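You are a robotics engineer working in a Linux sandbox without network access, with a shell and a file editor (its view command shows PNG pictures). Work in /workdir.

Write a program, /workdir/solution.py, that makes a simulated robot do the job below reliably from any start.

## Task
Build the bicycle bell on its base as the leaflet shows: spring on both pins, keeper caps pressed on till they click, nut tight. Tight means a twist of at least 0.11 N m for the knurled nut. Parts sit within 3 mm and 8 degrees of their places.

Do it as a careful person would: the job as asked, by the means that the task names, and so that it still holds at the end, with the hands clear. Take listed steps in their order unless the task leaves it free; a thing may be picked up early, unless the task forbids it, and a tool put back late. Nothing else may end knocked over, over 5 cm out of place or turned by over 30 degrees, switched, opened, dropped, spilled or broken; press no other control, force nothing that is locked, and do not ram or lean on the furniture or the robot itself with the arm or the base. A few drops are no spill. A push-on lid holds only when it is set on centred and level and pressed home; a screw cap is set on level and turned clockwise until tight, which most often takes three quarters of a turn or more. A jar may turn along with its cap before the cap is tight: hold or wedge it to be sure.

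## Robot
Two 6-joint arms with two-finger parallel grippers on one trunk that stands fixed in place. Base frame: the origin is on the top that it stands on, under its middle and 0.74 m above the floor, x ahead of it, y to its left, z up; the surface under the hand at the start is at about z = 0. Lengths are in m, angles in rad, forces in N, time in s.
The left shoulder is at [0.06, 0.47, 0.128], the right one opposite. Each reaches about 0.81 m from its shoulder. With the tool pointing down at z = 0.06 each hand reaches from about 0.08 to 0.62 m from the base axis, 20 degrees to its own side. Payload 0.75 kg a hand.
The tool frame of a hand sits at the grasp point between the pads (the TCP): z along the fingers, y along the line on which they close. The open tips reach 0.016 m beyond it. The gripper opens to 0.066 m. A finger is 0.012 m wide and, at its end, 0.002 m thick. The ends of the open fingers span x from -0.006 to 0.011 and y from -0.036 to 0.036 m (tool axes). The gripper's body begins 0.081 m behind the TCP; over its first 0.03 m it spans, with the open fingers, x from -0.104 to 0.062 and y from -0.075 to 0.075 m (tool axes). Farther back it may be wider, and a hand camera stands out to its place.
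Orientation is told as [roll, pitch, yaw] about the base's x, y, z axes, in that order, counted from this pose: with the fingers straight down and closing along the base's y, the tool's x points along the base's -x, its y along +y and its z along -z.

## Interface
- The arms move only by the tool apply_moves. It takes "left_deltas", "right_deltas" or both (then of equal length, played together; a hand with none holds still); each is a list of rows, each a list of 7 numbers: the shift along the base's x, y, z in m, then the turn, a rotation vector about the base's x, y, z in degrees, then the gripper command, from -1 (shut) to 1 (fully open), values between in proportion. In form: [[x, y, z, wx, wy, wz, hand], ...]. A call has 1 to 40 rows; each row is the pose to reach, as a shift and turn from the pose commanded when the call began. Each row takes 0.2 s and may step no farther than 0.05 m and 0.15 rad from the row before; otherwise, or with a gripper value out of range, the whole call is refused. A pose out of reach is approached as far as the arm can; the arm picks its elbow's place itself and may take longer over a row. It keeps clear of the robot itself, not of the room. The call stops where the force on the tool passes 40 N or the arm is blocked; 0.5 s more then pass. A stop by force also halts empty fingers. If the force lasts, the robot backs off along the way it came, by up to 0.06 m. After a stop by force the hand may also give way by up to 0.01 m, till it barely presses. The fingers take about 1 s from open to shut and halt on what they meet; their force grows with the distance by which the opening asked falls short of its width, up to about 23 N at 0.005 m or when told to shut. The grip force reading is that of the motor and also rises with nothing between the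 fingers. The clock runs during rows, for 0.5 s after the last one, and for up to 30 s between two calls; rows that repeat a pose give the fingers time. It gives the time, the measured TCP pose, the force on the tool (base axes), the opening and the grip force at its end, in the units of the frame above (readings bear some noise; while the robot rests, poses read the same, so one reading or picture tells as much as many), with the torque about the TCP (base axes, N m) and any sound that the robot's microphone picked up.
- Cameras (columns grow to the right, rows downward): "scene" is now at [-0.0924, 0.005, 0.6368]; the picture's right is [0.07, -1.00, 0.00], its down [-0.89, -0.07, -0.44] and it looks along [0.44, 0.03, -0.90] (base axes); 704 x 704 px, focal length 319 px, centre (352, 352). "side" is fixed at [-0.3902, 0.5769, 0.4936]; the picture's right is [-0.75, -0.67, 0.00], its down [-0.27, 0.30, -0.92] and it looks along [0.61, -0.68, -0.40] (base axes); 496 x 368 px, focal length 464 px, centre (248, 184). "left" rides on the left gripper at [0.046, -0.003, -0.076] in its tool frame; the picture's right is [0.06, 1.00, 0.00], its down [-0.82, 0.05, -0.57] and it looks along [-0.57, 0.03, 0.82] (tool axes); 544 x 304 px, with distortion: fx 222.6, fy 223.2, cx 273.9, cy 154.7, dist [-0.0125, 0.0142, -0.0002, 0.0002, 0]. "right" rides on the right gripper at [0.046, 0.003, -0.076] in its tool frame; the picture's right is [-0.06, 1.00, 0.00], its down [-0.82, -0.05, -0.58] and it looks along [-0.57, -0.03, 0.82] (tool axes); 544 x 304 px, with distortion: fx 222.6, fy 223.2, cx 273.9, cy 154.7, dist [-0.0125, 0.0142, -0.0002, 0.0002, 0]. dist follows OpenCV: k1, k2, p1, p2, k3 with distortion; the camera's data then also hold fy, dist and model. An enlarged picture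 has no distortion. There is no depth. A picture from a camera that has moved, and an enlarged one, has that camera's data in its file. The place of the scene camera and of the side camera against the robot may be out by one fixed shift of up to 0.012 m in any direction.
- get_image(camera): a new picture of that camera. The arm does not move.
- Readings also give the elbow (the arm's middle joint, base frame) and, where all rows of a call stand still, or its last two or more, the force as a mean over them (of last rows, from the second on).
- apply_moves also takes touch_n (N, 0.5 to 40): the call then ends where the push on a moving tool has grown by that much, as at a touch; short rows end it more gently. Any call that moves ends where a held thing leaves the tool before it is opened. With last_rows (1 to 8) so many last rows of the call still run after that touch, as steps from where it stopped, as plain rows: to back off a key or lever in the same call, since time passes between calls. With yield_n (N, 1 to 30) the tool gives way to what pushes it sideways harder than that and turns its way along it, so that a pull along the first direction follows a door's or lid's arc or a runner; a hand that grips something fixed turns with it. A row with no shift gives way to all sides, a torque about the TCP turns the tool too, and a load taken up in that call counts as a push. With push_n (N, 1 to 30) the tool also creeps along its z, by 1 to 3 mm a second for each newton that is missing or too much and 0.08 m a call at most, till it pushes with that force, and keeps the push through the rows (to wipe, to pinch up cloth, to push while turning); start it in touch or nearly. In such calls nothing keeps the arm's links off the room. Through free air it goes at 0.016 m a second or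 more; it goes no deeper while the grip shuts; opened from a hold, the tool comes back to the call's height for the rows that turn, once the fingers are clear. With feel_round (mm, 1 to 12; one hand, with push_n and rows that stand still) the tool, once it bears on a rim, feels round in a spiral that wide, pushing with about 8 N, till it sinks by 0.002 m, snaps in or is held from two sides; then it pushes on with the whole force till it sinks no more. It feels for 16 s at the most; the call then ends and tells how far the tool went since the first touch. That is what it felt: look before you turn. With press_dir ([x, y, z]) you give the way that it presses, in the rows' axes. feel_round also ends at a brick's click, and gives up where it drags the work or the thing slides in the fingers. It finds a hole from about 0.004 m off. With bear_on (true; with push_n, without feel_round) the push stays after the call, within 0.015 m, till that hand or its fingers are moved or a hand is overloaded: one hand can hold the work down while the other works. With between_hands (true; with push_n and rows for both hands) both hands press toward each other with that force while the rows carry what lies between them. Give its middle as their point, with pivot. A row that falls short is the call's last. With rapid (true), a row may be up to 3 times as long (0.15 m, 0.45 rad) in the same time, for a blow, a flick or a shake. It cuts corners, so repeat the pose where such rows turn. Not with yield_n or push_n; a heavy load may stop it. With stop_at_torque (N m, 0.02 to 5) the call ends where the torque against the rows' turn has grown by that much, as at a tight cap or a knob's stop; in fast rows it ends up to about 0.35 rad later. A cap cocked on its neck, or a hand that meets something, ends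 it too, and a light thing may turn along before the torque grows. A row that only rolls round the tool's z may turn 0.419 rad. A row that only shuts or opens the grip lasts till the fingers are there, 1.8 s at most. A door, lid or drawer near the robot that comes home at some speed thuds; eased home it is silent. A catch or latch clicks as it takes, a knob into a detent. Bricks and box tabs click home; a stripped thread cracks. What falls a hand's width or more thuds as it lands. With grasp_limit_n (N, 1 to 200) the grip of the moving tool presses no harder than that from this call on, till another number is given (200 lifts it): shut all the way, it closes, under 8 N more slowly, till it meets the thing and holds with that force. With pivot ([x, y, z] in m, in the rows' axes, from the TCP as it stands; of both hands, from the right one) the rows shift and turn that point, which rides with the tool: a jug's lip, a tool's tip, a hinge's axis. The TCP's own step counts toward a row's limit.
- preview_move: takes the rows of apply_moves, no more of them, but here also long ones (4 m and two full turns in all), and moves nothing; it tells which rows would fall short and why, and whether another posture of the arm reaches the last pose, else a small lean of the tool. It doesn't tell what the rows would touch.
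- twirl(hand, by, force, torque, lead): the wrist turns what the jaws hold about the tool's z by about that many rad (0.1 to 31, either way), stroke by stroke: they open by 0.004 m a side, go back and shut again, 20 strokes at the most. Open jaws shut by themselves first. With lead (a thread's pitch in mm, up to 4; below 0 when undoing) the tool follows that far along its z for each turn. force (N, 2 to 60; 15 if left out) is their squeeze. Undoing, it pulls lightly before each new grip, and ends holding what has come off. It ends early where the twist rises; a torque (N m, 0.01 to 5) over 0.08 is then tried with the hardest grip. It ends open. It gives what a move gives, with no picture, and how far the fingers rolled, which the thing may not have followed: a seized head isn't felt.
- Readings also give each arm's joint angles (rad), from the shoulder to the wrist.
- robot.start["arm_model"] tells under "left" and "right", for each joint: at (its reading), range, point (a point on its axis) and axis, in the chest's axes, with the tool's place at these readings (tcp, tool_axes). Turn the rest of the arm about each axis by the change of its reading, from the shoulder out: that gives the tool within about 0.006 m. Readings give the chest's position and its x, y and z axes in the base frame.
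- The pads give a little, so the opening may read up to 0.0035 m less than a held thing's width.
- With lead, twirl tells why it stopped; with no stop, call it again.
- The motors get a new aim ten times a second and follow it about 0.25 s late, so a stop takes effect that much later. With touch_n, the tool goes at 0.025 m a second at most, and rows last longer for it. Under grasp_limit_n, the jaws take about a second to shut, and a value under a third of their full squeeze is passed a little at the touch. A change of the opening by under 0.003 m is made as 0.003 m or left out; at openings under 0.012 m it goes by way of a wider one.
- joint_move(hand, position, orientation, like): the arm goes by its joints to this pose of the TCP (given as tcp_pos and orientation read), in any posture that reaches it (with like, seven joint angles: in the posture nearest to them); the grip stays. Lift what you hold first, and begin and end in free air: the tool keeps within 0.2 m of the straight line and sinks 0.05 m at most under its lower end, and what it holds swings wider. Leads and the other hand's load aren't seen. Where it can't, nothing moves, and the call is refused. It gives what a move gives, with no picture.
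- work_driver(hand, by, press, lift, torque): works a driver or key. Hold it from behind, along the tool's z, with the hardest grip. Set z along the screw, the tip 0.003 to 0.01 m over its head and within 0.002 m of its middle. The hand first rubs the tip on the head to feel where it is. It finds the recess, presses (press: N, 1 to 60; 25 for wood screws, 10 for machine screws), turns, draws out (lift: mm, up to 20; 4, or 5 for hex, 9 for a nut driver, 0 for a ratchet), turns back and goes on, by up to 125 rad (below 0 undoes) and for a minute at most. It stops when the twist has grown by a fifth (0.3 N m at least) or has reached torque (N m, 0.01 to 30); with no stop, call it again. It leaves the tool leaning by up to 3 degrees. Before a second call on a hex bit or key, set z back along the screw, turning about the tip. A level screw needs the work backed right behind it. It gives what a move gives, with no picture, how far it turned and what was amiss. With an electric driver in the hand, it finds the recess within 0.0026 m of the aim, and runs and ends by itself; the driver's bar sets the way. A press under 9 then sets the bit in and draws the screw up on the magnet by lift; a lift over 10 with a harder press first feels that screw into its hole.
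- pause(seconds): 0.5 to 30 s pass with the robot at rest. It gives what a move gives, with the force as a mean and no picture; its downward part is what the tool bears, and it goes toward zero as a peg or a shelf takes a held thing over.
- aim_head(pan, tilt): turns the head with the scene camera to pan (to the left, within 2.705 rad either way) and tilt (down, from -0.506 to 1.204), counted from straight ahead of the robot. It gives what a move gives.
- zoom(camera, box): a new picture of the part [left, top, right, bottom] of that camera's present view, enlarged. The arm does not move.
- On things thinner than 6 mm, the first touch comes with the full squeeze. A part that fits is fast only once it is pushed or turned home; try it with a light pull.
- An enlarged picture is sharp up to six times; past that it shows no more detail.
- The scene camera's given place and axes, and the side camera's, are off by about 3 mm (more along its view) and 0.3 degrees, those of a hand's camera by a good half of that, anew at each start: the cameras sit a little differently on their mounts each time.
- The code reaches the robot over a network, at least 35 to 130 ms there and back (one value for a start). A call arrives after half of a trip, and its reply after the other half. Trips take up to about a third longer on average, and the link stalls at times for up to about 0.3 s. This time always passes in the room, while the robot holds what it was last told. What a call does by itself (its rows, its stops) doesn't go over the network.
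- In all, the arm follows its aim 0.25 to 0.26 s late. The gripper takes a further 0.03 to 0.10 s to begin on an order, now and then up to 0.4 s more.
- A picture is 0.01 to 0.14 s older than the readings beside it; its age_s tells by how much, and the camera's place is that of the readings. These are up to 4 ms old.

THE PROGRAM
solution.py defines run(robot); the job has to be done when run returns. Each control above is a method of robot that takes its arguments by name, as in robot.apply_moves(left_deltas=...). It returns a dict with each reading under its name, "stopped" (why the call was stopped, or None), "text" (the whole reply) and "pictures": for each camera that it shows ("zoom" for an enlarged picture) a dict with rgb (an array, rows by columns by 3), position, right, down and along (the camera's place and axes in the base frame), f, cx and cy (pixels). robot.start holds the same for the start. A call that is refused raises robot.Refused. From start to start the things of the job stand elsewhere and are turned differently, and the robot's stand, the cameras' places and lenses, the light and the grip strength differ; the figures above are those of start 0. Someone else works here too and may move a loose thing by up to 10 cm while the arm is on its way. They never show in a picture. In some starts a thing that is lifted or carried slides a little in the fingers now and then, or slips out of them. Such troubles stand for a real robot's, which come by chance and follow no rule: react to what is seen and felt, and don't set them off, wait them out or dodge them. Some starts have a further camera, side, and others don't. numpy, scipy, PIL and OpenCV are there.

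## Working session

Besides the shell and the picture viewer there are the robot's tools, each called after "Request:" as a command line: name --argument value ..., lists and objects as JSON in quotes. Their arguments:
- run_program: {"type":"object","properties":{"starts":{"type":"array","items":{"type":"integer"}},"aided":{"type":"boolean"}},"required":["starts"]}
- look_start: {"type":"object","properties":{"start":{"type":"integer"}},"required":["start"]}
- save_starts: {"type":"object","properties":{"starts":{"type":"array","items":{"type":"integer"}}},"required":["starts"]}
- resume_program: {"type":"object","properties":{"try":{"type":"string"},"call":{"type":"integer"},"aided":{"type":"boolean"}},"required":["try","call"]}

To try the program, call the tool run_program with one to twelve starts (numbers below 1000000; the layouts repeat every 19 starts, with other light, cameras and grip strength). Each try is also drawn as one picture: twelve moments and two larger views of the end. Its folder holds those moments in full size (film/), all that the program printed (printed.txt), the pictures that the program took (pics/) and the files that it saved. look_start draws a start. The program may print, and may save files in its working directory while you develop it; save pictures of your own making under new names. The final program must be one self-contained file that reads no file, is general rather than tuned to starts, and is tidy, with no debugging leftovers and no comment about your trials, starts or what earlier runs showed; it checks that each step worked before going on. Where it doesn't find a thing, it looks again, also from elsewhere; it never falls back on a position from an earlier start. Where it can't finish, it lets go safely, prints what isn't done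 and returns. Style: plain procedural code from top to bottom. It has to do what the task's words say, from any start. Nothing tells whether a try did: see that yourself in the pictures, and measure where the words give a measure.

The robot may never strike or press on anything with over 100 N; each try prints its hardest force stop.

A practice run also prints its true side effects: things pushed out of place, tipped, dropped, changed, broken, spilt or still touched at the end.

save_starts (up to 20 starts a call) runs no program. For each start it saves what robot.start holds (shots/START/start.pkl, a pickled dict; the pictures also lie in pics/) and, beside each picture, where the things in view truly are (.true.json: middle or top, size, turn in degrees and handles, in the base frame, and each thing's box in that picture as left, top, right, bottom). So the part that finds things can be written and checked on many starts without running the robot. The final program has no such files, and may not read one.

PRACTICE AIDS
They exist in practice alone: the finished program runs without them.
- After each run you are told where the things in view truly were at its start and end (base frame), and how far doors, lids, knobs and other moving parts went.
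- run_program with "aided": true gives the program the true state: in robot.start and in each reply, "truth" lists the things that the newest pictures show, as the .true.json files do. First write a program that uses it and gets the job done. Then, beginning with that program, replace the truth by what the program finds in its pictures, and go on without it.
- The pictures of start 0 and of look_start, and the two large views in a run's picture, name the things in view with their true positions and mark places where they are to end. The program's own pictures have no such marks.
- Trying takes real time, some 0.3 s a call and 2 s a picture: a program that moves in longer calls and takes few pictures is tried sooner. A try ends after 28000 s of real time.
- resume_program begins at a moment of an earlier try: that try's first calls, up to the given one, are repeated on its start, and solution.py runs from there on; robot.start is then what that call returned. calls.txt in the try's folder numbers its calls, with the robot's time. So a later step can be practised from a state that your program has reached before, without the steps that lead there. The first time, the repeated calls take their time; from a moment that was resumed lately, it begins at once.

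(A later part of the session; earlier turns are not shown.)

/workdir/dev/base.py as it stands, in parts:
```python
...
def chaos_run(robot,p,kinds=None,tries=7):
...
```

```bash
cd /workdir; ls; cat solution.py; wc -l src/*.py
```

```text
dev
pics
runs
shots
solution.py
src
start0
exec(open('/workdir/dev/base.py').read())
def run(robot): dev_run(robot)
    20 src/00_head.py
   229 src/10_geom.py
   248 src/20_shapes.py
   179 src/30_fit.py
   266 src/40_arm.py
   179 src/50_clear.py
   295 src/60_see.py
   278 src/70_plan.py
   482 src/80_act.py
   264 src/90_run.py
  2440 total
```

```bash
cd /workdir
cat dev/base.py; cat src/00_head.py src/10_geom.py
```

```text
import sys,glob,pickle,json,time
sys.path.insert(0,'/workdir/dev')
from mont import mont
for _f in sorted(glob.glob('/workdir/src/*.py')): exec(compile(open(_f).read(),_f,'exec'))
np.set_printoptions(precision=3,suppress=True,linewidth=170)
def overlay(view,items,covers=(),k=2,crop=None):
    im=cv2.resize(view['rgb'],None,fx=k,fy=k,interpolation=cv2.INTER_CUBIC)
    for j,(shape,frame) in enumerate(items):
        _,_,px,_=seen_edges(shape,frame,view,covers)
        for u,v in px: cv2.circle(im,(int(((u+.5)*k-.5)*16),int(((v+.5)*k-.5)*16)),12,[(0,255,0),(255,0,255),(0,255,255),(255,255,0)][j%4],-1,cv2.LINE_AA,4)
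    return im
def loadpic(f):
    c=json.load(open(f.replace('.png','.json'))); c={k:(np.array(v) if isinstance(v,list) else v) for k,v in c.items()}
    c['rgb']=cv2.imread(f)[...,::-1].copy(); return prepared(c)
DEBUG=None
def trace(*a):
    if DEBUG: print(*[np.round(x,2) if isinstance(x,(np.ndarray,float)) else x for x in a],file=DEBUG,flush=True)
VIEWS=[0]
def trace_view(name,view,items,covers=()):
    if DEBUG:
        import os; os.makedirs('v',exist_ok=True); VIEWS[0]+=1; trace('  [v%d %s]'%(VIEWS[0],name))
        cv2.imwrite('v/%03d_%s.jpg'%(VIEWS[0],name),overlay(view,items,covers,k=2 if view['rgb'].shape[1]<600 else 1)[...,::-1],[1,88])
        pickle.dump(dict(view={k:view[k] for k in('f','cx','cy','frame','camera')},rgb=cv2.imencode('.png',view['rgb'])[1],frames=[f for _,f in items],covers=[(len(c[0]['points']),c[1],c[2]) for c in covers]),open('v/%03d.pkl'%VIEWS[0],'wb'))
def trace_reply(reply):
    if DEBUG:
        L=[l for l in reply.get('text','').split('\n') if not l.startswith(('left_','right_','clock','chest','head pan','left joints allow','right joints allow','stops so far')) and l.strip()]
        if L or reply.get('stopped'): trace('  REPLY',reply.get('stopped'),' | '.join(L)[:600])
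class Count:
    def __init__(s,r,n=0): s.r=r; s.start=r.start; s.Refused=r.Refused; s.n=n
    def __getattr__(s,n):
        def f(**k):
            s.n+=1; return getattr(s.r,n)(**k)
        return f
def checkpoint(w,label,extra=None):
    r=w['robot']; w['robot']=None
    for h in w['hands'].values(): h['robot']=None; h['reply']={k:v for k,v in h['reply'].items() if k!='pictures'}
    pickle.dump((w,extra),open('ck_%d.pkl'%r.n,'wb')); w['robot']=r
    for h in w['hands'].values(): h['robot']=r
    trace('#### checkpoint',r.n,label,'t=%.0f'%(time.time()-T0))
def restore(robot,run,n):
    w,extra=pickle.load(open(glob.glob('/workdir/runs/%s*/ck_%d.pkl'%(run,n))[0],'rb')); w['robot']=Count(robot,n); w.setdefault('troubled',False); w['fixed'][0]=(robot_shape(w['hands'].values()),np.eye(4))
    for h in w['hands'].values(): h['robot']=w['robot']; h.setdefault('retreat',None); h['at_bell']=h['at_bell'] if isinstance(h['at_bell'],tuple) else (h['lean'],h['at_bell'])
    for p,f in zip(w['parts'],parts_in_order()):
        for k in ('shape','drop','slack','band','floor','entry','width','squeeze','shallows'): p[k]=f[k]
        p.setdefault('failed',[]); p.setdefault('doubt',.33); p.setdefault('fast',p['built'] and p['kind']=='cap')
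    return w
T0=time.time()
DEG=np.array([1e3,1e3,1e3,57.3,57.3,57.3])
def trace_truth(w,part):
    if DEBUG and 'truth' in w['robot'].start:
        T=w['robot'].get_image(camera='scene').get('truth') or []; T+=w['robot'].get_image(camera=[h for h in w['hands'].values() if not h['parked']][0]['name']).get('truth') or []
        T={(t['name'],tuple(t['centre'])):t for t in T if np.hypot(*(np.array(t['centre'][:2])-w['bell'][:2,3]))<.06}
        trace('  TRUTH bell yaw %.1f'%yaw_of(w['bell']),'; '.join('%s %s z%s y%.0f t%.0f'%(t['name'].split()[-1],t['centre'][:2],t['foot_top_z'],t['yaw'],t['tilt']) for t in T.values()))
def trace_checkpoint(w,label):
    if DEBUG and not any(p['name']==label and p['built'] and (p['fast'] or p['kind'] not in('cap','nut')) for p in w['parts']): checkpoint(w,label)
_run=run
def dev_run(robot,resume=None,first=None):
    global DEBUG,new_world,prepare,make_way
    DEBUG=open('dbg.txt','w')
    if resume:
        w=restore(robot,*resume); new_world=lambda r:w; make_way=(lambda *a:True) if w['parts'][0]['built'] else make_way; prepare=lambda w:(first and first(w),True)[1]; _run(w['robot'])
    else: _run(Count(robot))
    print('time %.0f'%(time.time()-T0))
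def trace_route(blocks,hand,route):
    if DEBUG:
        R=[min(travel_room(blocks,hand,a) for a in np.linspace(p,q,int(length_of(p,q)/.04)+2)) for p,q in zip(route,route[1:])]
        trace('  travel',hand['name'],len(route),np.round(np.array(R)*1e3),np.round(np.array([travel_room(blocks,hand,route[0]),travel_room(blocks,hand,route[-1])])*1e3))
def trace_identify(world,part,view,spot,reach,frame,like):
    if not DEBUG: return
    T=[t for t in TRUTH.values() if t['name'].split()[-1]==part['kind']]; c=carry(frame,part['middle'])
    t=min(T,key=lambda t:norm(np.array(t['centre'][:2])-c[:2]),default=None)
    trace('  identify',part['name'],view['camera'],np.round(c*1e3),round(lean_of(frame)),like,*(['| true',np.round(np.array(t['centre'])*1e3),t['tilt']] if t else []))
    hand=world['hands'].get(view['camera'])
    pickle.dump(dict(n=VIEWS[0],part=part['name'],spot=spot,reach=reach,truth=T,like=like,frame=frame,bell=world['bell'],fixed=[(len(s['solids']),len(s['points']),F) for s,F in world['fixed']],
        parts=[{k:p[k] for k in('frame','built','rest')} for p in world['parts']],table=world['lenses'][view['camera']]['table'],finger=hand and (hand['opening'],grip_frame(hand))),open('v/id_%03d.pkl'%VIEWS[0],'wb'))
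TRUTH={}
CHAOS=dict(p=0,arm=None,left=0,rng=None,world=None,done={})
def _count_getattr(s,n):
    def f(**k):
        s.n+=1; C=CHAOS; w=C['world']; drop=False
        if n=='apply_moves' and C['p'] and w:
            key=[q for q in k if q.endswith('_deltas')][0]; h=w['hands'][key[:-7]]
            if h['held'] is None: C['arm']=None
            elif C['arm'] is None and len(k[key])>8:
                C['arm']=h['held']['name']; C['left']=-1
                if C['rng'].random()<C['p'] and not C['done'].get(C['arm']) and C['arm'] in C['kinds']: C['left']=0 if C['rng'].random()<.6 else int(C['rng'].integers(1,16))
            if C['arm'] and C['left']>=0:
                if C['left']==0:
                    R=k[key]; i=int(C['rng'].integers(0,len(R))); R=(R+[R[-1]]*3)[:min(40,i+4)]; g=min(1,2*(h['opening']+.012)/.066-1)
                    k[key]=[r[:6]+[g if j>=i else r[6]] for j,r in enumerate(R)]; drop=True; C['done'][C['arm']]=1
                C['left']-=1
        r=getattr(s.r,n)(**k)
        if drop:
            s.n+=1; r=dict(s.r.apply_moves(**{key:[[0]*6+[-1]]*3})); r['stopped']='CHAOS the held thing left the tool'; trace('CHAOS drop',C['arm'],r[key[:-7]+'_tcp_pos'])
        T=r.get('truth') or []
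        for name in {t['name'] for t in T}:
            new=[t for t in T if t['name']==name]
            if len(new)>1 or name.split()[-1] not in('ring','cap'):
                for q in [q for q in TRUTH if q[0]==name]: del TRUTH[q]
            for t in new: TRUTH[name,tuple(t['centre'])]=t
        return r
    return f
Count.__getattr__=_count_getattr
def chaos_run(robot,p,kinds=None,tries=7):
    global new_world,persist
    _nw,_ps=new_world,persist
    def new_world(r):
        CHAOS['world']=_nw(r); return CHAOS['world']
    def persist(world,what,n,step,*a):
        ok=_ps(world,what,min(n,tries),step,*a)
        if not ok and step is fit_on:
            trace('GIVEUP',what); print('GIVEUP',what); a[0]['frame']=None
            return what not in('lever','rotor','dome')
        return ok
    CHAOS.update(p=p,kinds=kinds or [q['name'] for q in parts_in_order()],rng=np.random.default_rng(int(abs(robot.start['left_tcp_pos'][0])*1e4+abs(robot.start['right_tcp_pos'][2])*1e5)))
    dev_run(robot)
import itertools
import math

import cv2
import numpy as np
from scipy.spatial import ConvexHull
from scipy.spatial.transform import Rotation

MM = 0.001



class Mishap(Exception):
    """A step did not work."""


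def require(condition, complaint):
    if not condition:
        raise Mishap(complaint)

# ---------------------------------------------------------------- poses

def turn(vector):
    """Rotation matrix of a rotation vector."""
    return cv2.Rodrigues(np.asarray(vector, float))[0]


def turn_of(matrix):
    """Rotation vector of a rotation matrix."""
    return Rotation.from_matrix(matrix[:3, :3]).as_rotvec()


def pose(position=(0, 0, 0), rotation=None):
    result = np.eye(4)
    result[:3, 3] = position
    if rotation is not None:
        result[:3, :3] = rotation
    return result


def spun(x=0.0, y=0.0, z=0.0):
    """Pose that only turns, by a rotation vector in degrees."""
    return pose(rotation=turn(np.radians([x, y, z])))


def inverse(frame):
    return pose(-frame[:3, :3].T @ frame[:3, 3], frame[:3, :3].T)


def carry(frame, points):
    return np.asarray(points) @ frame[:3, :3].T + frame[:3, 3]


def shifted(frame, shift):
    return pose(frame[:3, 3] + shift, frame[:3, :3])


def nudged(frame, step):
    """The frame shifted and turned about its own origin, in the outer axes."""
    return pose(frame[:3, 3] + step[:3], turn(step[3:]) @ frame[:3, :3])


def gap(start, end):
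    """The step with which nudged() takes start to end."""
    return np.r_[end[:3, 3] - start[:3, 3], turn_of(end[:3, :3] @ start[:3, :3].T)]


def norm(vector):
    return float(np.linalg.norm(vector))


def unit(vectors):
    return vectors / (np.linalg.norm(vectors, axis=-1, keepdims=True) + 1e-12)


def lean_of(frame):
    """Angle in degrees between the frame's z and straight up."""
    return math.degrees(math.acos(np.clip(frame[2, 2], -1, 1)))


def yaw_of(frame):
    return math.degrees(math.atan2(frame[1, 0] - frame[0, 1], frame[0, 0] + frame[1, 1]))


def wrapped(angle, period=360.0):
    return (angle + period / 2) % period - period / 2


# ---------------------------------------------------------------- shapes
# A shape holds points on its sharp edges (with tangents), cones and smooth hulls whose
# outlines depend on the view, and convex solids for hiding and collision. Sizes are given in mm.

def new_shape(step=0.6):
    return dict(step=step, points=[], tangents=[], probes=[], cones=[], hulls=[], solids=[])


def add_edge(shape, points, tangents, probes):
    shape["points"].append(points * MM)
    shape["tangents"].append(unit(tangents))
    shape["probes"].append(probes * MM)


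def add_solid(shape, corners):
    corners = np.asarray(corners, float) * MM
    hull, middle = ConvexHull(corners), corners.mean(0)
    radius = np.linalg.norm(corners - middle, axis=1).max()
    spacing = np.clip(radius / 10, 1.2 * MM, 10 * MM)
    skin = np.concatenate([np.linspace(corners[a], corners[b], int(norm(corners[a] - corners[b]) / spacing) + 2)
                           for face in hull.simplices for a, b in zip(face, np.roll(face, 1))])
    skin = skin[np.unique(np.round(skin / spacing), axis=0, return_index=True)[1]]
    shape["solids"].append(dict(planes=np.unique(hull.equations.round(7), axis=0), corners=corners, skin=skin,
                                middle=middle, radius=radius))


def round_points(x, y, radius, z, count, start=0.0, end=360.0):
    angles = np.radians(start + (end - start) * (np.arange(count) + 0.5) / count)
    return np.c_[x + radius * np.cos(angles), y + radius * np.sin(angles), np.full(count, z)]


def add_circle(shape, x, y, radius, z, side=0, start=0.0, end=360.0):
    """A round edge; side is +1 for an upper edge, -1 for a lower one and 0 for a bore's mouth."""
    count = max(12, int(math.radians(end - start) * round(radius) / shape["step"]))
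    points = round_points(x, y, radius, z, count, start, end)
    outward = unit(points - [x, y, z])
    probes = points + 0.2 * (outward - [0, 0, side]) if side else points + [0, 0, 1e3]
    add_edge(shape, points, np.cross([0, 0, 1], outward), probes)


def add_line(shape, start, end, probe=(0, 0, 1e3)):
    start, end = np.asarray(start, float), np.asarray(end, float)
    count = max(1, int(round(norm(end - start)) / shape["step"]))
    points = start + (end - start) * ((np.arange(count) + 0.5) / count)[:, None]
    add_edge(shape, points, np.tile(end - start, (count, 1)), points + probe)


def add_lathe(shape, x, y, profile):
    """A turned body; the profile lists (radius, height) from the bottom up."""
    for index, (radius, z) in enumerate(profile):
        rises = index + 1 < len(profile) and profile[index + 1][1] > z
        add_circle(shape, x, y, radius, z, -1 if rises else 1)
        if rises:
            upper, top = profile[index + 1]
            shape["cones"].append((np.eye(3), *np.array([x, y, radius, z, upper, top]) * MM))
            add_solid(shape, np.r_[round_points(x, y, radius, z, 16), round_points(x, y, upper, top, 16)])


def add_tube(shape, radius, start, end, z):
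    """A cylinder that lies along x."""
    axes = np.array([[0, 1, 0], [0, 0, 1], [1, 0, 0]], float)
    shape["cones"].append((axes, *np.array([0, z, radius, start, radius, end]) * MM))
    add_solid(shape, np.r_[round_points(0, z, radius, start, 12), round_points(0, z, radius, end, 12)] @ axes)


def add_prism(shape, outline, bottom, top, solid=True, posts=True):
    """An upright prism over a counter-clockwise outline."""
    outline = np.asarray(outline, float)
    for here, there in zip(outline, np.roll(outline, -1, 0)):
        outward = 0.2 * unit(np.array([there[1] - here[1], here[0] - there[0]]))
        add_line(shape, [*here, top], [*there, top], [*outward, -0.2])
        add_line(shape, [*here, bottom], [*there, bottom], [*outward, 0.2])
        if posts:
            add_line(shape, [*here, bottom], [*here, top], [*outward, 0])
    if solid:
        add_solid(shape, [[*corner, z] for corner in outline for z in (bottom, top)])


def add_smooth(shape, profile):
    """A smooth convex turned body, of which only the outline shows."""
    shape["hulls"].append(np.concatenate([round_points(0, 0, r, z, 120) for r, z in profile]) * MM)
    add_solid(shape, np.concatenate([round_points(0, 0, r - 0.2, z, 16) for r, z in profile[::2]]))


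def bar(angle, near, far, half, half_far=None):
    """Outline of a bar that points away from the origin at an angle in degrees."""
    half_far = half if half_far is None else half_far
    corners = np.array([[near, -half], [far, -half_far], [far, half_far], [near, half]])
    return corners @ spun(z=angle)[:2, :2].T


def box(left, right, front, back):
    return [[left, front], [right, front], [right, back], [left, back]]


def teeth(count, root, tip, phase, foot=0.33, crest=0.12):
    offsets = np.array([-foot, -crest, crest, foot])
    angles = ((np.arange(count)[:, None] + offsets) * 2 * np.pi / count).ravel() + math.radians(phase)
    return np.tile([root, tip, tip, root], count)[:, None] * np.c_[np.cos(angles), np.sin(angles)]


def depth_in(solid, points):
    """How deep each point lies in the solid; negative outside."""
    return -(points @ solid["planes"][:, :3].T + solid["planes"][:, 3]).max(1)


def finish(shape):
    """Joins the edge lists and drops the edges that a neighbouring solid makes flush."""
    points, tangents, probes = (np.concatenate(shape[key]) for key in ("points", "tangents", "probes"))
    keep = np.ones(len(points), bool)
    for solid in shape["solids"]:
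        keep &= depth_in(solid, probes) < 0
    shape.update(points=points[keep], tangents=tangents[keep], probes=None)
    return shape


def hidden(shape, frame, eye, points, slack=0.0):
    """Which of the points the shape at this frame hides from the eye."""
    local = inverse(frame)
    eye, points = carry(local, eye), carry(local, points)
    rays = unit(eye - points)
    points = points + 0.3 * MM * rays
    result = np.zeros(len(points), bool)
    for solid in shape["solids"]:
        apart = np.linalg.norm(np.cross(solid["middle"] - points, rays), axis=1)
        near = np.flatnonzero((apart < solid["radius"] + slack) & ~result)
        if len(near):
            normals = solid["planes"][:, :3].T
            outside = points[near] @ normals + solid["planes"][:, 3] + 0.04 * MM - slack
            rates = rays[near] @ normals
            reach = -outside / np.where(np.abs(rates) < 1e-9, 1e-9, rates)
            enters = np.where(rates < -1e-9, reach, 0).max(1).clip(0)
            leaves = np.where(rates >= -1e-9, reach, np.inf).min(1)
            result[near] = enters < leaves
    return result


def outlines(shape, eye):
    """Points and tangents of all edges and outlines for an eye in the shape's own frame."""
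    points, tangents = [shape["points"]], [shape["tangents"]]
    for axes, x, y, r0, z0, r1, z1 in shape["cones"]:
        ex, ey, ez = axes @ eye
        cosine = (r0 + (r1 - r0) * (ez - z0) / (z1 - z0)) / max(math.hypot(ex - x, ey - y), 1e-9)
        if abs(cosine) < 0.98:
            count = max(1, int(round((z1 - z0) / MM) / shape["step"]))
            for sign in (-1, 1):
                angle = math.atan2(ey - y, ex - x) + sign * math.acos(cosine)
                c, s = math.cos(angle), math.sin(angle)
                low, high = np.array([[x + r0 * c, y + r0 * s, z0], [x + r1 * c, y + r1 * s, z1]]) @ axes
                points.append(low + (high - low) * ((np.arange(count) + 0.5) / count)[:, None])
                tangents.append(np.tile(unit(high - low), (count, 1)))
    for cloud in shape["hulls"]:
        along = unit(cloud.mean(0) - eye)
        first = unit(np.cross(along, [0.31, 0.95, 0.02]))
        angles = np.linspace(0, 2 * np.pi, 120, endpoint=False)[:, None]
        ways = np.cos(angles) * first + np.sin(angles) * np.cross(along, first)
        flat = (cloud - eye) / ((cloud - eye) @ along)[:, None]
        points.append(cloud[(flat @ ways.T).argmax(0)])
        tangents.append(np.cross(along, ways))
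    return np.concatenate(points), np.concatenate(tangents)
```

```bash
cd /workdir; cat src/20_shapes.py src/30_fit.py
```

```text
# The bell's frame: origin in the middle of the dish's floor, x toward the stand's blue block.
DISH_HEIGHT = 78 * MM
SHOULDER_HEIGHT, POST_HEIGHT = 33 * MM, 52 * MM
LEVER_PIN, GEAR_PIN, SPRING_PIN = (-23.0, -2.0), (0.0, 20.5), (17.0, -20.0)
PIN_ON_LEVER = (7.2, -15.4)
SPRING_EYE = 16.45


def add_pin(shape, x, y, radius, bottom, top):
    add_lathe(shape, x, y, [(radius, bottom), (radius, top - 1.5), (radius / 2, top)])


def with_bore(shape, radius):
    """Finishes a part with a blind bore in its underside, which tells which way up it lies."""
    bore = new_shape(0.4)
    add_circle(bore, 0, 0, radius, 0)
    add_circle(shape, 0, 0, radius, 0)
    return dict(finish(shape), bore=dict(finish(bore), solids=shape["solids"]))


def add_post(shape):
    add_lathe(shape, 0, 0, [(4.5, 0), (4.5, 32.3), (4.0, 33)])
    add_lathe(shape, 0, 0, [(2.5, 33), (2.5, 50.7), (1.5, 51.9)])


def post_shape():
    shape = new_shape(0.9)
    add_post(shape)
    return finish(shape)


def add_dish(shape):
    add_lathe(shape, 0, 0, [(37, -3), (37, 0)])
    shape["solids"][-1]["flat"] = True
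    start, end = 230.0, 545.0
    for radius, z in ((37, 4), (35.5, 4), (35.5, 0)):
        add_circle(shape, 0, 0, radius, z, 0, start, end)
    angles = np.linspace(start, end, 19)
    for first, second in zip(angles, angles[1:]):
        feet = [bar(angle, 0, radius, 0)[1] for angle in (first, second) for radius in (35.95, 37.3)]
        add_solid(shape, [[*foot, z] for foot in feet for z in (-0.5, 4)])
    for angle in (start, end):
        inner, outer = bar(angle, 35.5, 37, 0)[:2]
        add_line(shape, [*inner, 4], [*outer, 4])
        add_line(shape, [*outer, 0], [*outer, 4])
    add_post(shape)
    add_pin(shape, *LEVER_PIN, 2.0, 0, 9.2)
    add_pin(shape, *GEAR_PIN, 2.0, 0, 9.2)
    add_lathe(shape, *SPRING_PIN, [(3.6, 0), (3.6, 2.6)])
    add_pin(shape, *SPRING_PIN, 1.5, 2.6, 8.5)


def dish_shape():
    shape = new_shape(0.9)
    add_dish(shape)
    return finish(shape)


def stand_shape():
    shape = new_shape(1.5)
    add_dish(shape)
    add_tube(shape, 11, -42, 80, -16)
    add_prism(shape, box(51, 73, -17, 17), -72, -1)
    add_prism(shape, box(23, 101, -44, 44), -78, -72)
    shape["solids"][-1]["flat"] = True
    for x, y in box(30, 94, -37, 37):
        add_lathe(shape, x, y, [(4.3, -72), (4.3, -71.5)])
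    return finish(shape)


def lever_shape():
    shape = new_shape(0.6)
    add_lathe(shape, 0, 0, [(6, 0), (6, 8.5)])
    add_circle(shape, 0, 0, 2.2, 8.5)
    for angle, length in ((228.0, 35.2), (295.1, 17.0)):
        outline = bar(angle, 0, length, 3.85)
        add_prism(shape, outline, 0, 2.5, posts=False)
        add_lathe(shape, *outline[1:3].mean(0), [(3.85, 0), (3.85, 2.5)])
    add_pin(shape, *PIN_ON_LEVER, 1.5, 2.5, 8.5)
    add_prism(shape, bar(54.1, 3, 26.8, 0.8, 6.7), 0, 2.5, posts=False)
    add_prism(shape, bar(228.0, 31.7, 48.6, 2.4), 1.0, 16)
    return finish(shape)


def spring_shape():
    shape = new_shape(0.4)
    for x in (-SPRING_EYE, SPRING_EYE):
        add_circle(shape, x, 0, 3.2, 0.4)
        add_circle(shape, x, 0, 2.25, 0.4)
        add_solid(shape, np.r_[round_points(x, 0, 3.2, -0.4, 12), round_points(x, 0, 3.2, 0.4, 12)])
    add_tube(shape, 3.03, -11, 11, 0)
    return dict(finish(shape), step=1.8)


def gear_shape():
    shape = new_shape(0.5)
    add_prism(shape, teeth(22, 11.43, 13.14, 0, 0.4, 0.13), 4.0, 8.5, solid=False, posts=False)
    add_circle(shape, 0, 0, 2.2, 8.5)
    add_solid(shape, np.r_[round_points(0, 0, 12, 4.3, 22), round_points(0, 0, 12, 8.5, 22)])
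    add_solid(shape, np.r_[round_points(0, 0, 5, 0, 12), round_points(0, 0, 5, 4.3, 12)])
    add_circle(shape, 0, 0, 2.2, 0)
    return finish(shape)


def rotor_shape(rings=(), caps=()):
    """The rotor, with rings and caps on the pins at the given x. Its rings are loose, so they only hide things."""
    shape = new_shape(0.6)
    add_solid(shape, np.r_[round_points(0, 0, 7.3, 0, 12), round_points(0, 0, 7.3, 9, 12)])
    add_lathe(shape, 0, 0, [(7, 9), (7, 26)])
    add_circle(shape, 0, 0, 4.8, 26)
    add_prism(shape, bar(0, -21, 21, 4), 10.5, 13.5, posts=False)
    for x in (-21, 21):
        add_lathe(shape, x, 0, [(7.5, 10.5), (7.5, 13.5)])
        if x in rings:
            add_solid(shape, np.r_[round_points(x, 0, 9.6, 13.3, 16), round_points(x, 0, 9.6, 16.5, 16)])
        if x in caps:
            add_lathe(shape, x, 0, [(6, 17.5), (6, 24.5), (5, 25.5)])
        else:
            add_lathe(shape, x, 0, [(2.7, 16.5 if x in rings else 13.5), (2.7, 17.5)])
            add_pin(shape, x, 0, 2.0, 17.5, 23)
    return finish(shape)


def ring_shape():
    shape = new_shape(0.5)
    add_lathe(shape, 0, 0, [(8.95, 0.2), (8.95, 2.85)])
    add_circle(shape, 0, 0, 3.5, 3)
    return finish(shape)


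def cap_shape():
    shape = new_shape(0.4)
    add_lathe(shape, 0, 0, [(6, 0), (6, 7), (5, 8)])
    return with_bore(shape, 2.2)


def dome_shape():
    shape = new_shape(0.8)
    add_smooth(shape, [(40, 0)] + [(40 * math.cos(a), 3 + 23 * math.sin(a))
                                   for a in np.radians([0, 10, 20, 30, 40, 50, 60, 73])])
    add_lathe(shape, 0, 0, [(12, 25), (12, 34), (11, 35)])
    add_circle(shape, 0, 0, 2.8, 35)
    return finish(shape)


def crown_shape():
    """The top of the seated dome's knob, with the end of the post."""
    shape = new_shape(1.0)
    add_lathe(shape, 0, 0, [(12, 33), (12, 34), (11, 35)])
    shape["points"], shape["tangents"], shape["probes"] = (shape[key][1:] for key in ("points", "tangents", "probes"))
    shape["step"] = 0.25
    add_circle(shape, 0, 0, 2.8, 35)
    add_lathe(shape, 0, 0, [(2.5, 35), (2.5, 40.7), (1.5, 41.9)])
    return finish(shape)


def nut_shape():
    shape = new_shape(0.5)
    add_lathe(shape, 0, 0, [(8, 0), (8, 9)])
    add_smooth(shape, [(7.3 * math.cos(a), 9 + 4.8 * math.sin(a)) for a in np.radians([0, 15, 30, 45, 60, 75, 88])])
    return with_bore(shape, 2.6)


def finger_corners(opening, side, back):
    """The corners of a finger's cross-section so many mm behind its tip, in the grip frame."""
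    inner, outer = opening / MM / 2 + 0.1 * back, opening / MM / 2 + 1.75 + 0.42 * back
    near, far = 4.92 + 0.21 * back, -4.92 - 0.37 * back
    return np.array([[x, side * y, -back] for x, y in ((near, inner), (near, outer), (far, outer), (far, inner))])


def fingers_shape(opening):
    """Both fingers in the grip frame: the tool's axes, with the origin midway between the tips."""
    shape = new_shape(0.7)
    for side in (-1, 1):
        tip, middle = finger_corners(opening, side, 0), finger_corners(opening, side, 26)
        for index in range(4):
            add_line(shape, tip[index], tip[index - 1])
            add_line(shape, tip[index], middle[index])
        add_solid(shape, np.r_[tip, finger_corners(opening, side, 70)])
    return finish(shape)



BOARD_TOP = 14 * MM


def board_shape(pegs, marks):
    """A board with its pegs (x, y, radius, top) and the four places that stand out on it."""
    shape = new_shape(3.0)
    add_prism(shape, box(-105, 105, -95, 95), 0, BOARD_TOP / MM, posts=False)
    shape["solids"][-1]["flat"] = True
    for x, y, radius, top in pegs:
        add_lathe(shape, x, y, [(radius, BOARD_TOP / MM), (radius, top)])
    shape["marks"] = np.array(marks) * MM
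    return finish(shape)


def gear_board_shape():
    rests = [(x, 45, 2.0, 22) for x in range(38, 63, 4)]
    pegs = [(-40, 45, 8.5, 23), (-57, 26, 4.5, 23), (-55, -50, 8, 23), (35, -50, 9, 19), (35, -50, 4, 32)]
    return board_shape(pegs + rests, [(-50, 34), (50, 45), (-55, -50), (35, -50)])


def dome_board_shape():
    pegs = [(-70, -55, 7.5, 23), (-15, -55, 7.5, 23), (35, -55, 5, 20), (80, -55, 5, 20)]
    return board_shape(pegs, [peg[:2] for peg in pegs])


def leaflet_shape():
    """A wedge, with the origin in the middle of its front foot and x pointing into it."""
    shape = new_shape(10)
    add_line(shape, [0, -210, 1], [0, 210, 1])
    add_solid(shape, [[x, y, z] for x, z in ((0, 0), (195, 0), (195, 270), (180, 270)) for y in (-210, 210)])
    return finish(shape)


def new_part(kind, shape, colour, width, band, floor, entry, period=0.0, **more):
    """A part and its way of being held (all in mm).

    The fingers close on the width around the height band, with their tips at floor, or by one of shallows higher.
    Its bore meets the pin at the height entry above its seat. It looks the same after a turn by period,
    which is 0 if it is round. Its seat lies on its host, or else in the dish; rest is its place on a board.
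    It is let go at the height drop above its seat, or up to slack higher."""
    corners = np.concatenate([solid["corners"] for solid in shape["solids"]])
    middle = (corners.min(0) + corners.max(0)) / 2
    return {"kind": kind, "name": kind, "shape": shape, "colour": colour, "width": width * MM, "band": band * MM,
            "floor": floor * MM, "entry": entry * MM, "period": period, "corners": corners, "middle": middle,
            "radius": np.linalg.norm(corners - middle, axis=1).max(),
            "host": None, "rest": None, "drop": 0.4 * MM, "slack": 2.5 * MM, "squeeze": 200, "shallows": (0,),
            "frame": None, "sure": False, "built": False, "fast": False, "decoys": [], "doubt": 0.33, "failed": [], **more}


def parts_in_order():
    """The parts in the order of the leaflet."""
    lever = new_part("lever", lever_shape(), "red", 12, 6.3, 3.4, 9.2, 360, seat=(*LEVER_PIN, 0), rest=(0, -40, 45, 23),
                     slack=4 * MM)
    spring = new_part("spring", spring_shape(), "grey", 39.5, 0, -2.9, 5.4, 180, host=lever, rest=(0, 50, 45, 25),
                      drop=2.7 * MM, squeeze=7, shallows=(0, 0.8, 1.5))
    gear = new_part("gear", gear_shape(), "grey", 25.5, 6.3, 3.6, 9.2, 360 / 22, seat=(*GEAR_PIN, 0), rest=(0, -55, -50, 23),
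                    slack=4 * MM)
    rotor = new_part("rotor", rotor_shape(), "blue", 14, 21, 15.5, 52, 180, seat=(0, 0, 0), slack=0.012)
    rings = [new_part("ring", ring_shape(), "grey", 18, 1.5, -1.5, 9.5, name=name + " ring", host=rotor, shallows=(0, 2.2),
                      seat=(x, 0, 13.5), rest=(1, peg, -55, 23)) for name, x, peg in (("first", -21, -70), ("second", 21, -15))]
    caps = [new_part("cap", cap_shape(), "grey", 12, 4.5, 2.0, 5.5, name=name + " cap", host=rotor,
                     seat=(x, 0, 17.5), rest=(1, peg, -55, 20)) for name, x, peg in (("first", -21, 35), ("second", 21, 80))]
    dome = new_part("dome", dome_shape(), "gold", 24, 30.5, 27, 17, seat=(0, 0, 10), slack=6 * MM)
    nut = new_part("nut", nut_shape(), "grey", 16, 5, 1.5, 7, host=dome, seat=(0, 0, 35), drop=4.8 * MM)
    return [lever, spring, gear, rotor, *rings, *caps, dome, nut]
# ---------------------------------------------------------------- fitting shapes to pictures

def prepared(picture):
    """Adds the camera's pose and the colour gradients to a picture."""
    axes = np.array([picture["right"], picture["down"], picture["along"]]).T
    view = dict(picture, frame=pose(picture["position"], Rotation.from_matrix(axes).as_matrix()))
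    smooth = cv2.GaussianBlur(picture["rgb"].astype(np.float32), (0, 0), 0.9)
    gain = 1.0 / (cv2.blur(smooth.mean(2), (9, 9)) + 60.0)[..., None]
    view["smooth"] = smooth
    view["gx"] = cv2.Sobel(smooth, cv2.CV_32F, 1, 0, scale=0.125) * gain
    view["gy"] = cv2.Sobel(smooth, cv2.CV_32F, 0, 1, scale=0.125) * gain
    view["grain"] = max(0.003, float(np.median(np.sqrt((view["gx"][::3, ::3] ** 2).sum(2)))))
    return view


def project(view, points):
    local = carry(inverse(view["frame"]), points)
    return local[..., :2] / local[..., 2:].clip(1e-3) * view["f"] + [view["cx"], view["cy"]] - 0.5


def sight(view, pixels):
    """Directions of the lines of sight through pixels."""
    flat = (np.asarray(pixels, float) + 0.5 - [view["cx"], view["cy"]]) / view["f"]
    return unit(np.concatenate([flat, np.ones_like(flat[..., :1])], -1) @ view["frame"][:3, :3].T)


def at_height(view, pixels, height):
    rays, eye = sight(view, pixels), view["frame"][:3, 3]
    return eye + rays * (height - eye[2]) / rays[..., 2:]


def seen_edges(shape, frame, view, covers=(), border=2):
    """The shape's edge points that show in a view: their numbers, places, pixels and normals.

    A shape may consist of pieces, each of which may hide those after it."""
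    if "pieces" in shape:
        placed = [(piece, frame @ place, MM) for piece, place in shape["pieces"]]
        found = [seen_edges(piece, place, view, [*covers, *placed[:index]], border)
                 for index, (piece, place, _) in enumerate(placed)]
        return tuple(np.concatenate(items) for items in zip(*found))
    eye = view["frame"][:3, 3]
    points, tangents = outlines(shape, carry(inverse(frame), eye))
    points, tangents = carry(frame, points), tangents @ frame[:3, :3].T
    pixels = project(view, points)
    ways = project(view, points + 0.1 * MM * tangents) - pixels
    height, width = view["rgb"].shape[:2]
    lengths = np.linalg.norm(ways, axis=1) * np.linalg.norm(points - eye, axis=1) / (0.1 * MM * view["f"])
    keep = np.flatnonzero((pixels > border).all(1) & (pixels < [width - 1 - border, height - 1 - border]).all(1)
                          & (lengths > 0.3))
    keep = keep[~hidden(shape, frame, eye, points[keep])]
    for cover, place, slack in covers:
        keep = keep[~hidden(cover, place, eye, points[keep], slack)]
    return keep, points[keep], pixels[keep], unit(ways[keep]) @ [[0, 1], [-1, 0]]


def edge_peaks(view, pixels, normals, reach):
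    """Offsets and strengths (0 to 1) of the picture's edges along each normal."""
    steps = np.arange(-reach - 1, reach + 2, dtype=np.float32)
    ways = normals @ [[0, -1], [1, 0]]
    spots = (pixels[:, None] + steps[None, :, None] * normals[:, None]).astype(np.float32)
    gx = gy = 0
    for slide in (-1.5, 0.0, 1.5):
        grid = spots + (slide * ways[:, None]).astype(np.float32)
        gx = gx + cv2.remap(view["gx"], grid, None, cv2.INTER_LINEAR) / 3
        gy = gy + cv2.remap(view["gy"], grid, None, cv2.INTER_LINEAR) / 3
    across = np.linalg.norm(gx * normals[:, None, :1] + gy * normals[:, None, 1:], axis=2)
    along = np.linalg.norm(gx * ways[:, None, :1] + gy * ways[:, None, 1:], axis=2)
    before, here, after = across[:, :-2], across[:, 1:-1], across[:, 2:]
    offsets = steps[1:-1] + 0.5 * (before - after) / np.minimum(before - 2 * here + after, -1e-9)
    excess = (here - 2.0 * along[:, 1:-1] - view["grain"]).clip(0)
    peaks = (here > before) & (here >= after)
    return np.where(peaks, offsets, 0), peaks * excess / (excess + 0.012)


def edge_slopes(view, origin, points, normals):
    """How each edge moves along its normal, in pixels, when the shape is nudged."""
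    local = carry(inverse(view["frame"]), points)
    slopes = np.c_[normals, -(normals * local[:, :2]).sum(1) / local[:, 2]] * view["f"] / local[:, 2:]
    slopes = slopes @ view["frame"][:3, :3].T
    return np.c_[slopes, np.cross(points - origin, slopes)]


def spread(across, up, tilt, yaw):
    """Covariance of a pose from spreads in mm and degrees."""
    return np.diag(np.r_[np.array([across, across, up]) * MM, np.radians([tilt, tilt, yaw])] ** 2)


def refine(shape, frame, views, prior, covariance, covers=(), widths=(4.0, 2.0, 1.0, 0.7)):
    """Pulls the shape's edges onto the pictures' edges. Gives the frame, the match and its covariance."""
    stiffness = np.linalg.inv(covariance)
    match, hessian = 0.0, stiffness
    for width in widths:
        found = []
        for view in views:
            _, points, pixels, normals = seen_edges(shape, frame, view, covers)
            if len(points):
                found.append((edge_slopes(view, frame[:3, 3], points, normals),
                              *edge_peaks(view, pixels, normals, int(2.5 * width + 1.5))))
        if sum(len(item[0]) for item in found) < 12:
            return frame, 0.0, covariance
        slopes, offsets, strengths = (np.concatenate(items) for items in zip(*found))
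        step, off_prior = np.zeros(6), gap(prior, frame)
        for _ in range(5):
            misses = offsets - (slopes @ step)[:, None]
            pulls = strengths * np.exp(-0.5 * (misses / width) ** 2)
            totals = pulls.sum(1)
            aims = (pulls * offsets).sum(1) / (totals + 1e-9)
            weights = totals / (totals + 0.3) * min(0.5, 100 / len(slopes)) / width ** 2
            hessian = slopes.T @ (weights[:, None] * slopes) + stiffness
            step = np.linalg.solve(hessian, slopes.T @ (weights * aims) - stiffness @ off_prior)
        match = float(pulls.max(1).mean())
        frame = nudged(frame, step)
    return frame, match, np.linalg.inv(hessian)


def edge_maps(view):
    """For each of twelve directions, how strong an edge lies near each pixel."""
    if "maps" not in view:
        gx, gy = view["gx"], view["gy"]
        xx, xy, yy = (gx * gx).sum(2), (gx * gy).sum(2), (gy * gy).sum(2)
        view["maps"] = []
        for angle in np.arange(12) * np.pi / 12:
            c, s = math.cos(angle), math.sin(angle)
            across = (c * c * xx + 2 * c * s * xy + s * s * yy).clip(0)
            excess = (np.sqrt(across) - 1.5 * np.sqrt((xx + yy - across).clip(0)) - 1.5 * view["grain"]).clip(0)
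            near = cv2.GaussianBlur(cv2.dilate(excess / (excess + 0.015), np.ones((3, 3), np.uint8)), (0, 0), 1.0)
            view["maps"].append(near - 0.6 * cv2.blur(near, (21, 21)))
    return view["maps"]


def slide(shape, frame, view, reach, covers=(), count=1):
    """Slides the shape's edges over the picture, up to reach pixels. Gives the best scores and pixel shifts."""
    _, _, pixels, normals = seen_edges(shape, frame, view, covers, border=-reach // 2)
    if len(pixels) < 12:
        return []
    chosen = np.linspace(0, len(pixels) - 1, min(len(pixels), 300)).astype(int)
    bins = np.round(np.arctan2(normals[chosen, 1], normals[chosen, 0]) * 12 / np.pi).astype(int) % 12
    maps, (height, width) = edge_maps(view), view["rgb"].shape[:2]
    scores = np.zeros((2 * reach + 1, 2 * reach + 1), np.float32)
    for (u, v), index in zip(np.round(pixels[chosen]).astype(int) - reach, bins):
        left, top = max(u, 0), max(v, 0)
        right, bottom = min(u + 2 * reach + 1, width), min(v + 2 * reach + 1, height)
        if right > left and bottom > top:
            scores[top - v:bottom - v, left - u:right - u] += maps[index][top:bottom, left:right]
    best = []
    for _ in range(count):
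        _, score, _, spot = cv2.minMaxLoc(scores)
        best.append((score / len(chosen), np.array(spot) - reach))
        cv2.circle(scores, spot, 6, -1e3, -1)
    return best


def moved_in_view(frame, view, shift, covariance):
    """The likeliest shift of the frame that moves its image by so many pixels."""
    origin = frame[:3, 3]
    start, eye = project(view, origin), view["frame"][:3, 3]
    ray = sight(view, start + shift)
    stiffness = np.linalg.inv(covariance[:3, :3])
    return shifted(frame, eye + ray * (ray @ stiffness @ (origin - eye)) / (ray @ stiffness @ ray) - origin)


def fits_near(shape, guesses, views, covariance, reach, covers=(), tries=6):
    """The likeliest fits near the guessed frames, searched within reach (m) in the first view.

    The first guess is also tried where it stands."""
    view, starts = views[0], []
    for guess in guesses:
        pixels = int(np.clip(reach * view["f"] / norm(guess[:3, 3] - view["frame"][:3, 3]), 3, 200))
        for score, shift in slide(shape, guess, view, pixels, covers, 2):
            starts.append((score, moved_in_view(guess, view, shift, covariance)))
    starts.sort(key=lambda item: -item[0])
    starts = [start for score, start in starts[:tries] if score >= 0.6 * starts[0][0]] + guesses[:1]
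    return [refine(shape, start, views, start, covariance, covers) for start in starts]


def locate(*arguments):
    """The best of those fits: its frame, its match and its covariance."""
    return max(fits_near(*arguments), key=lambda item: item[1])
```

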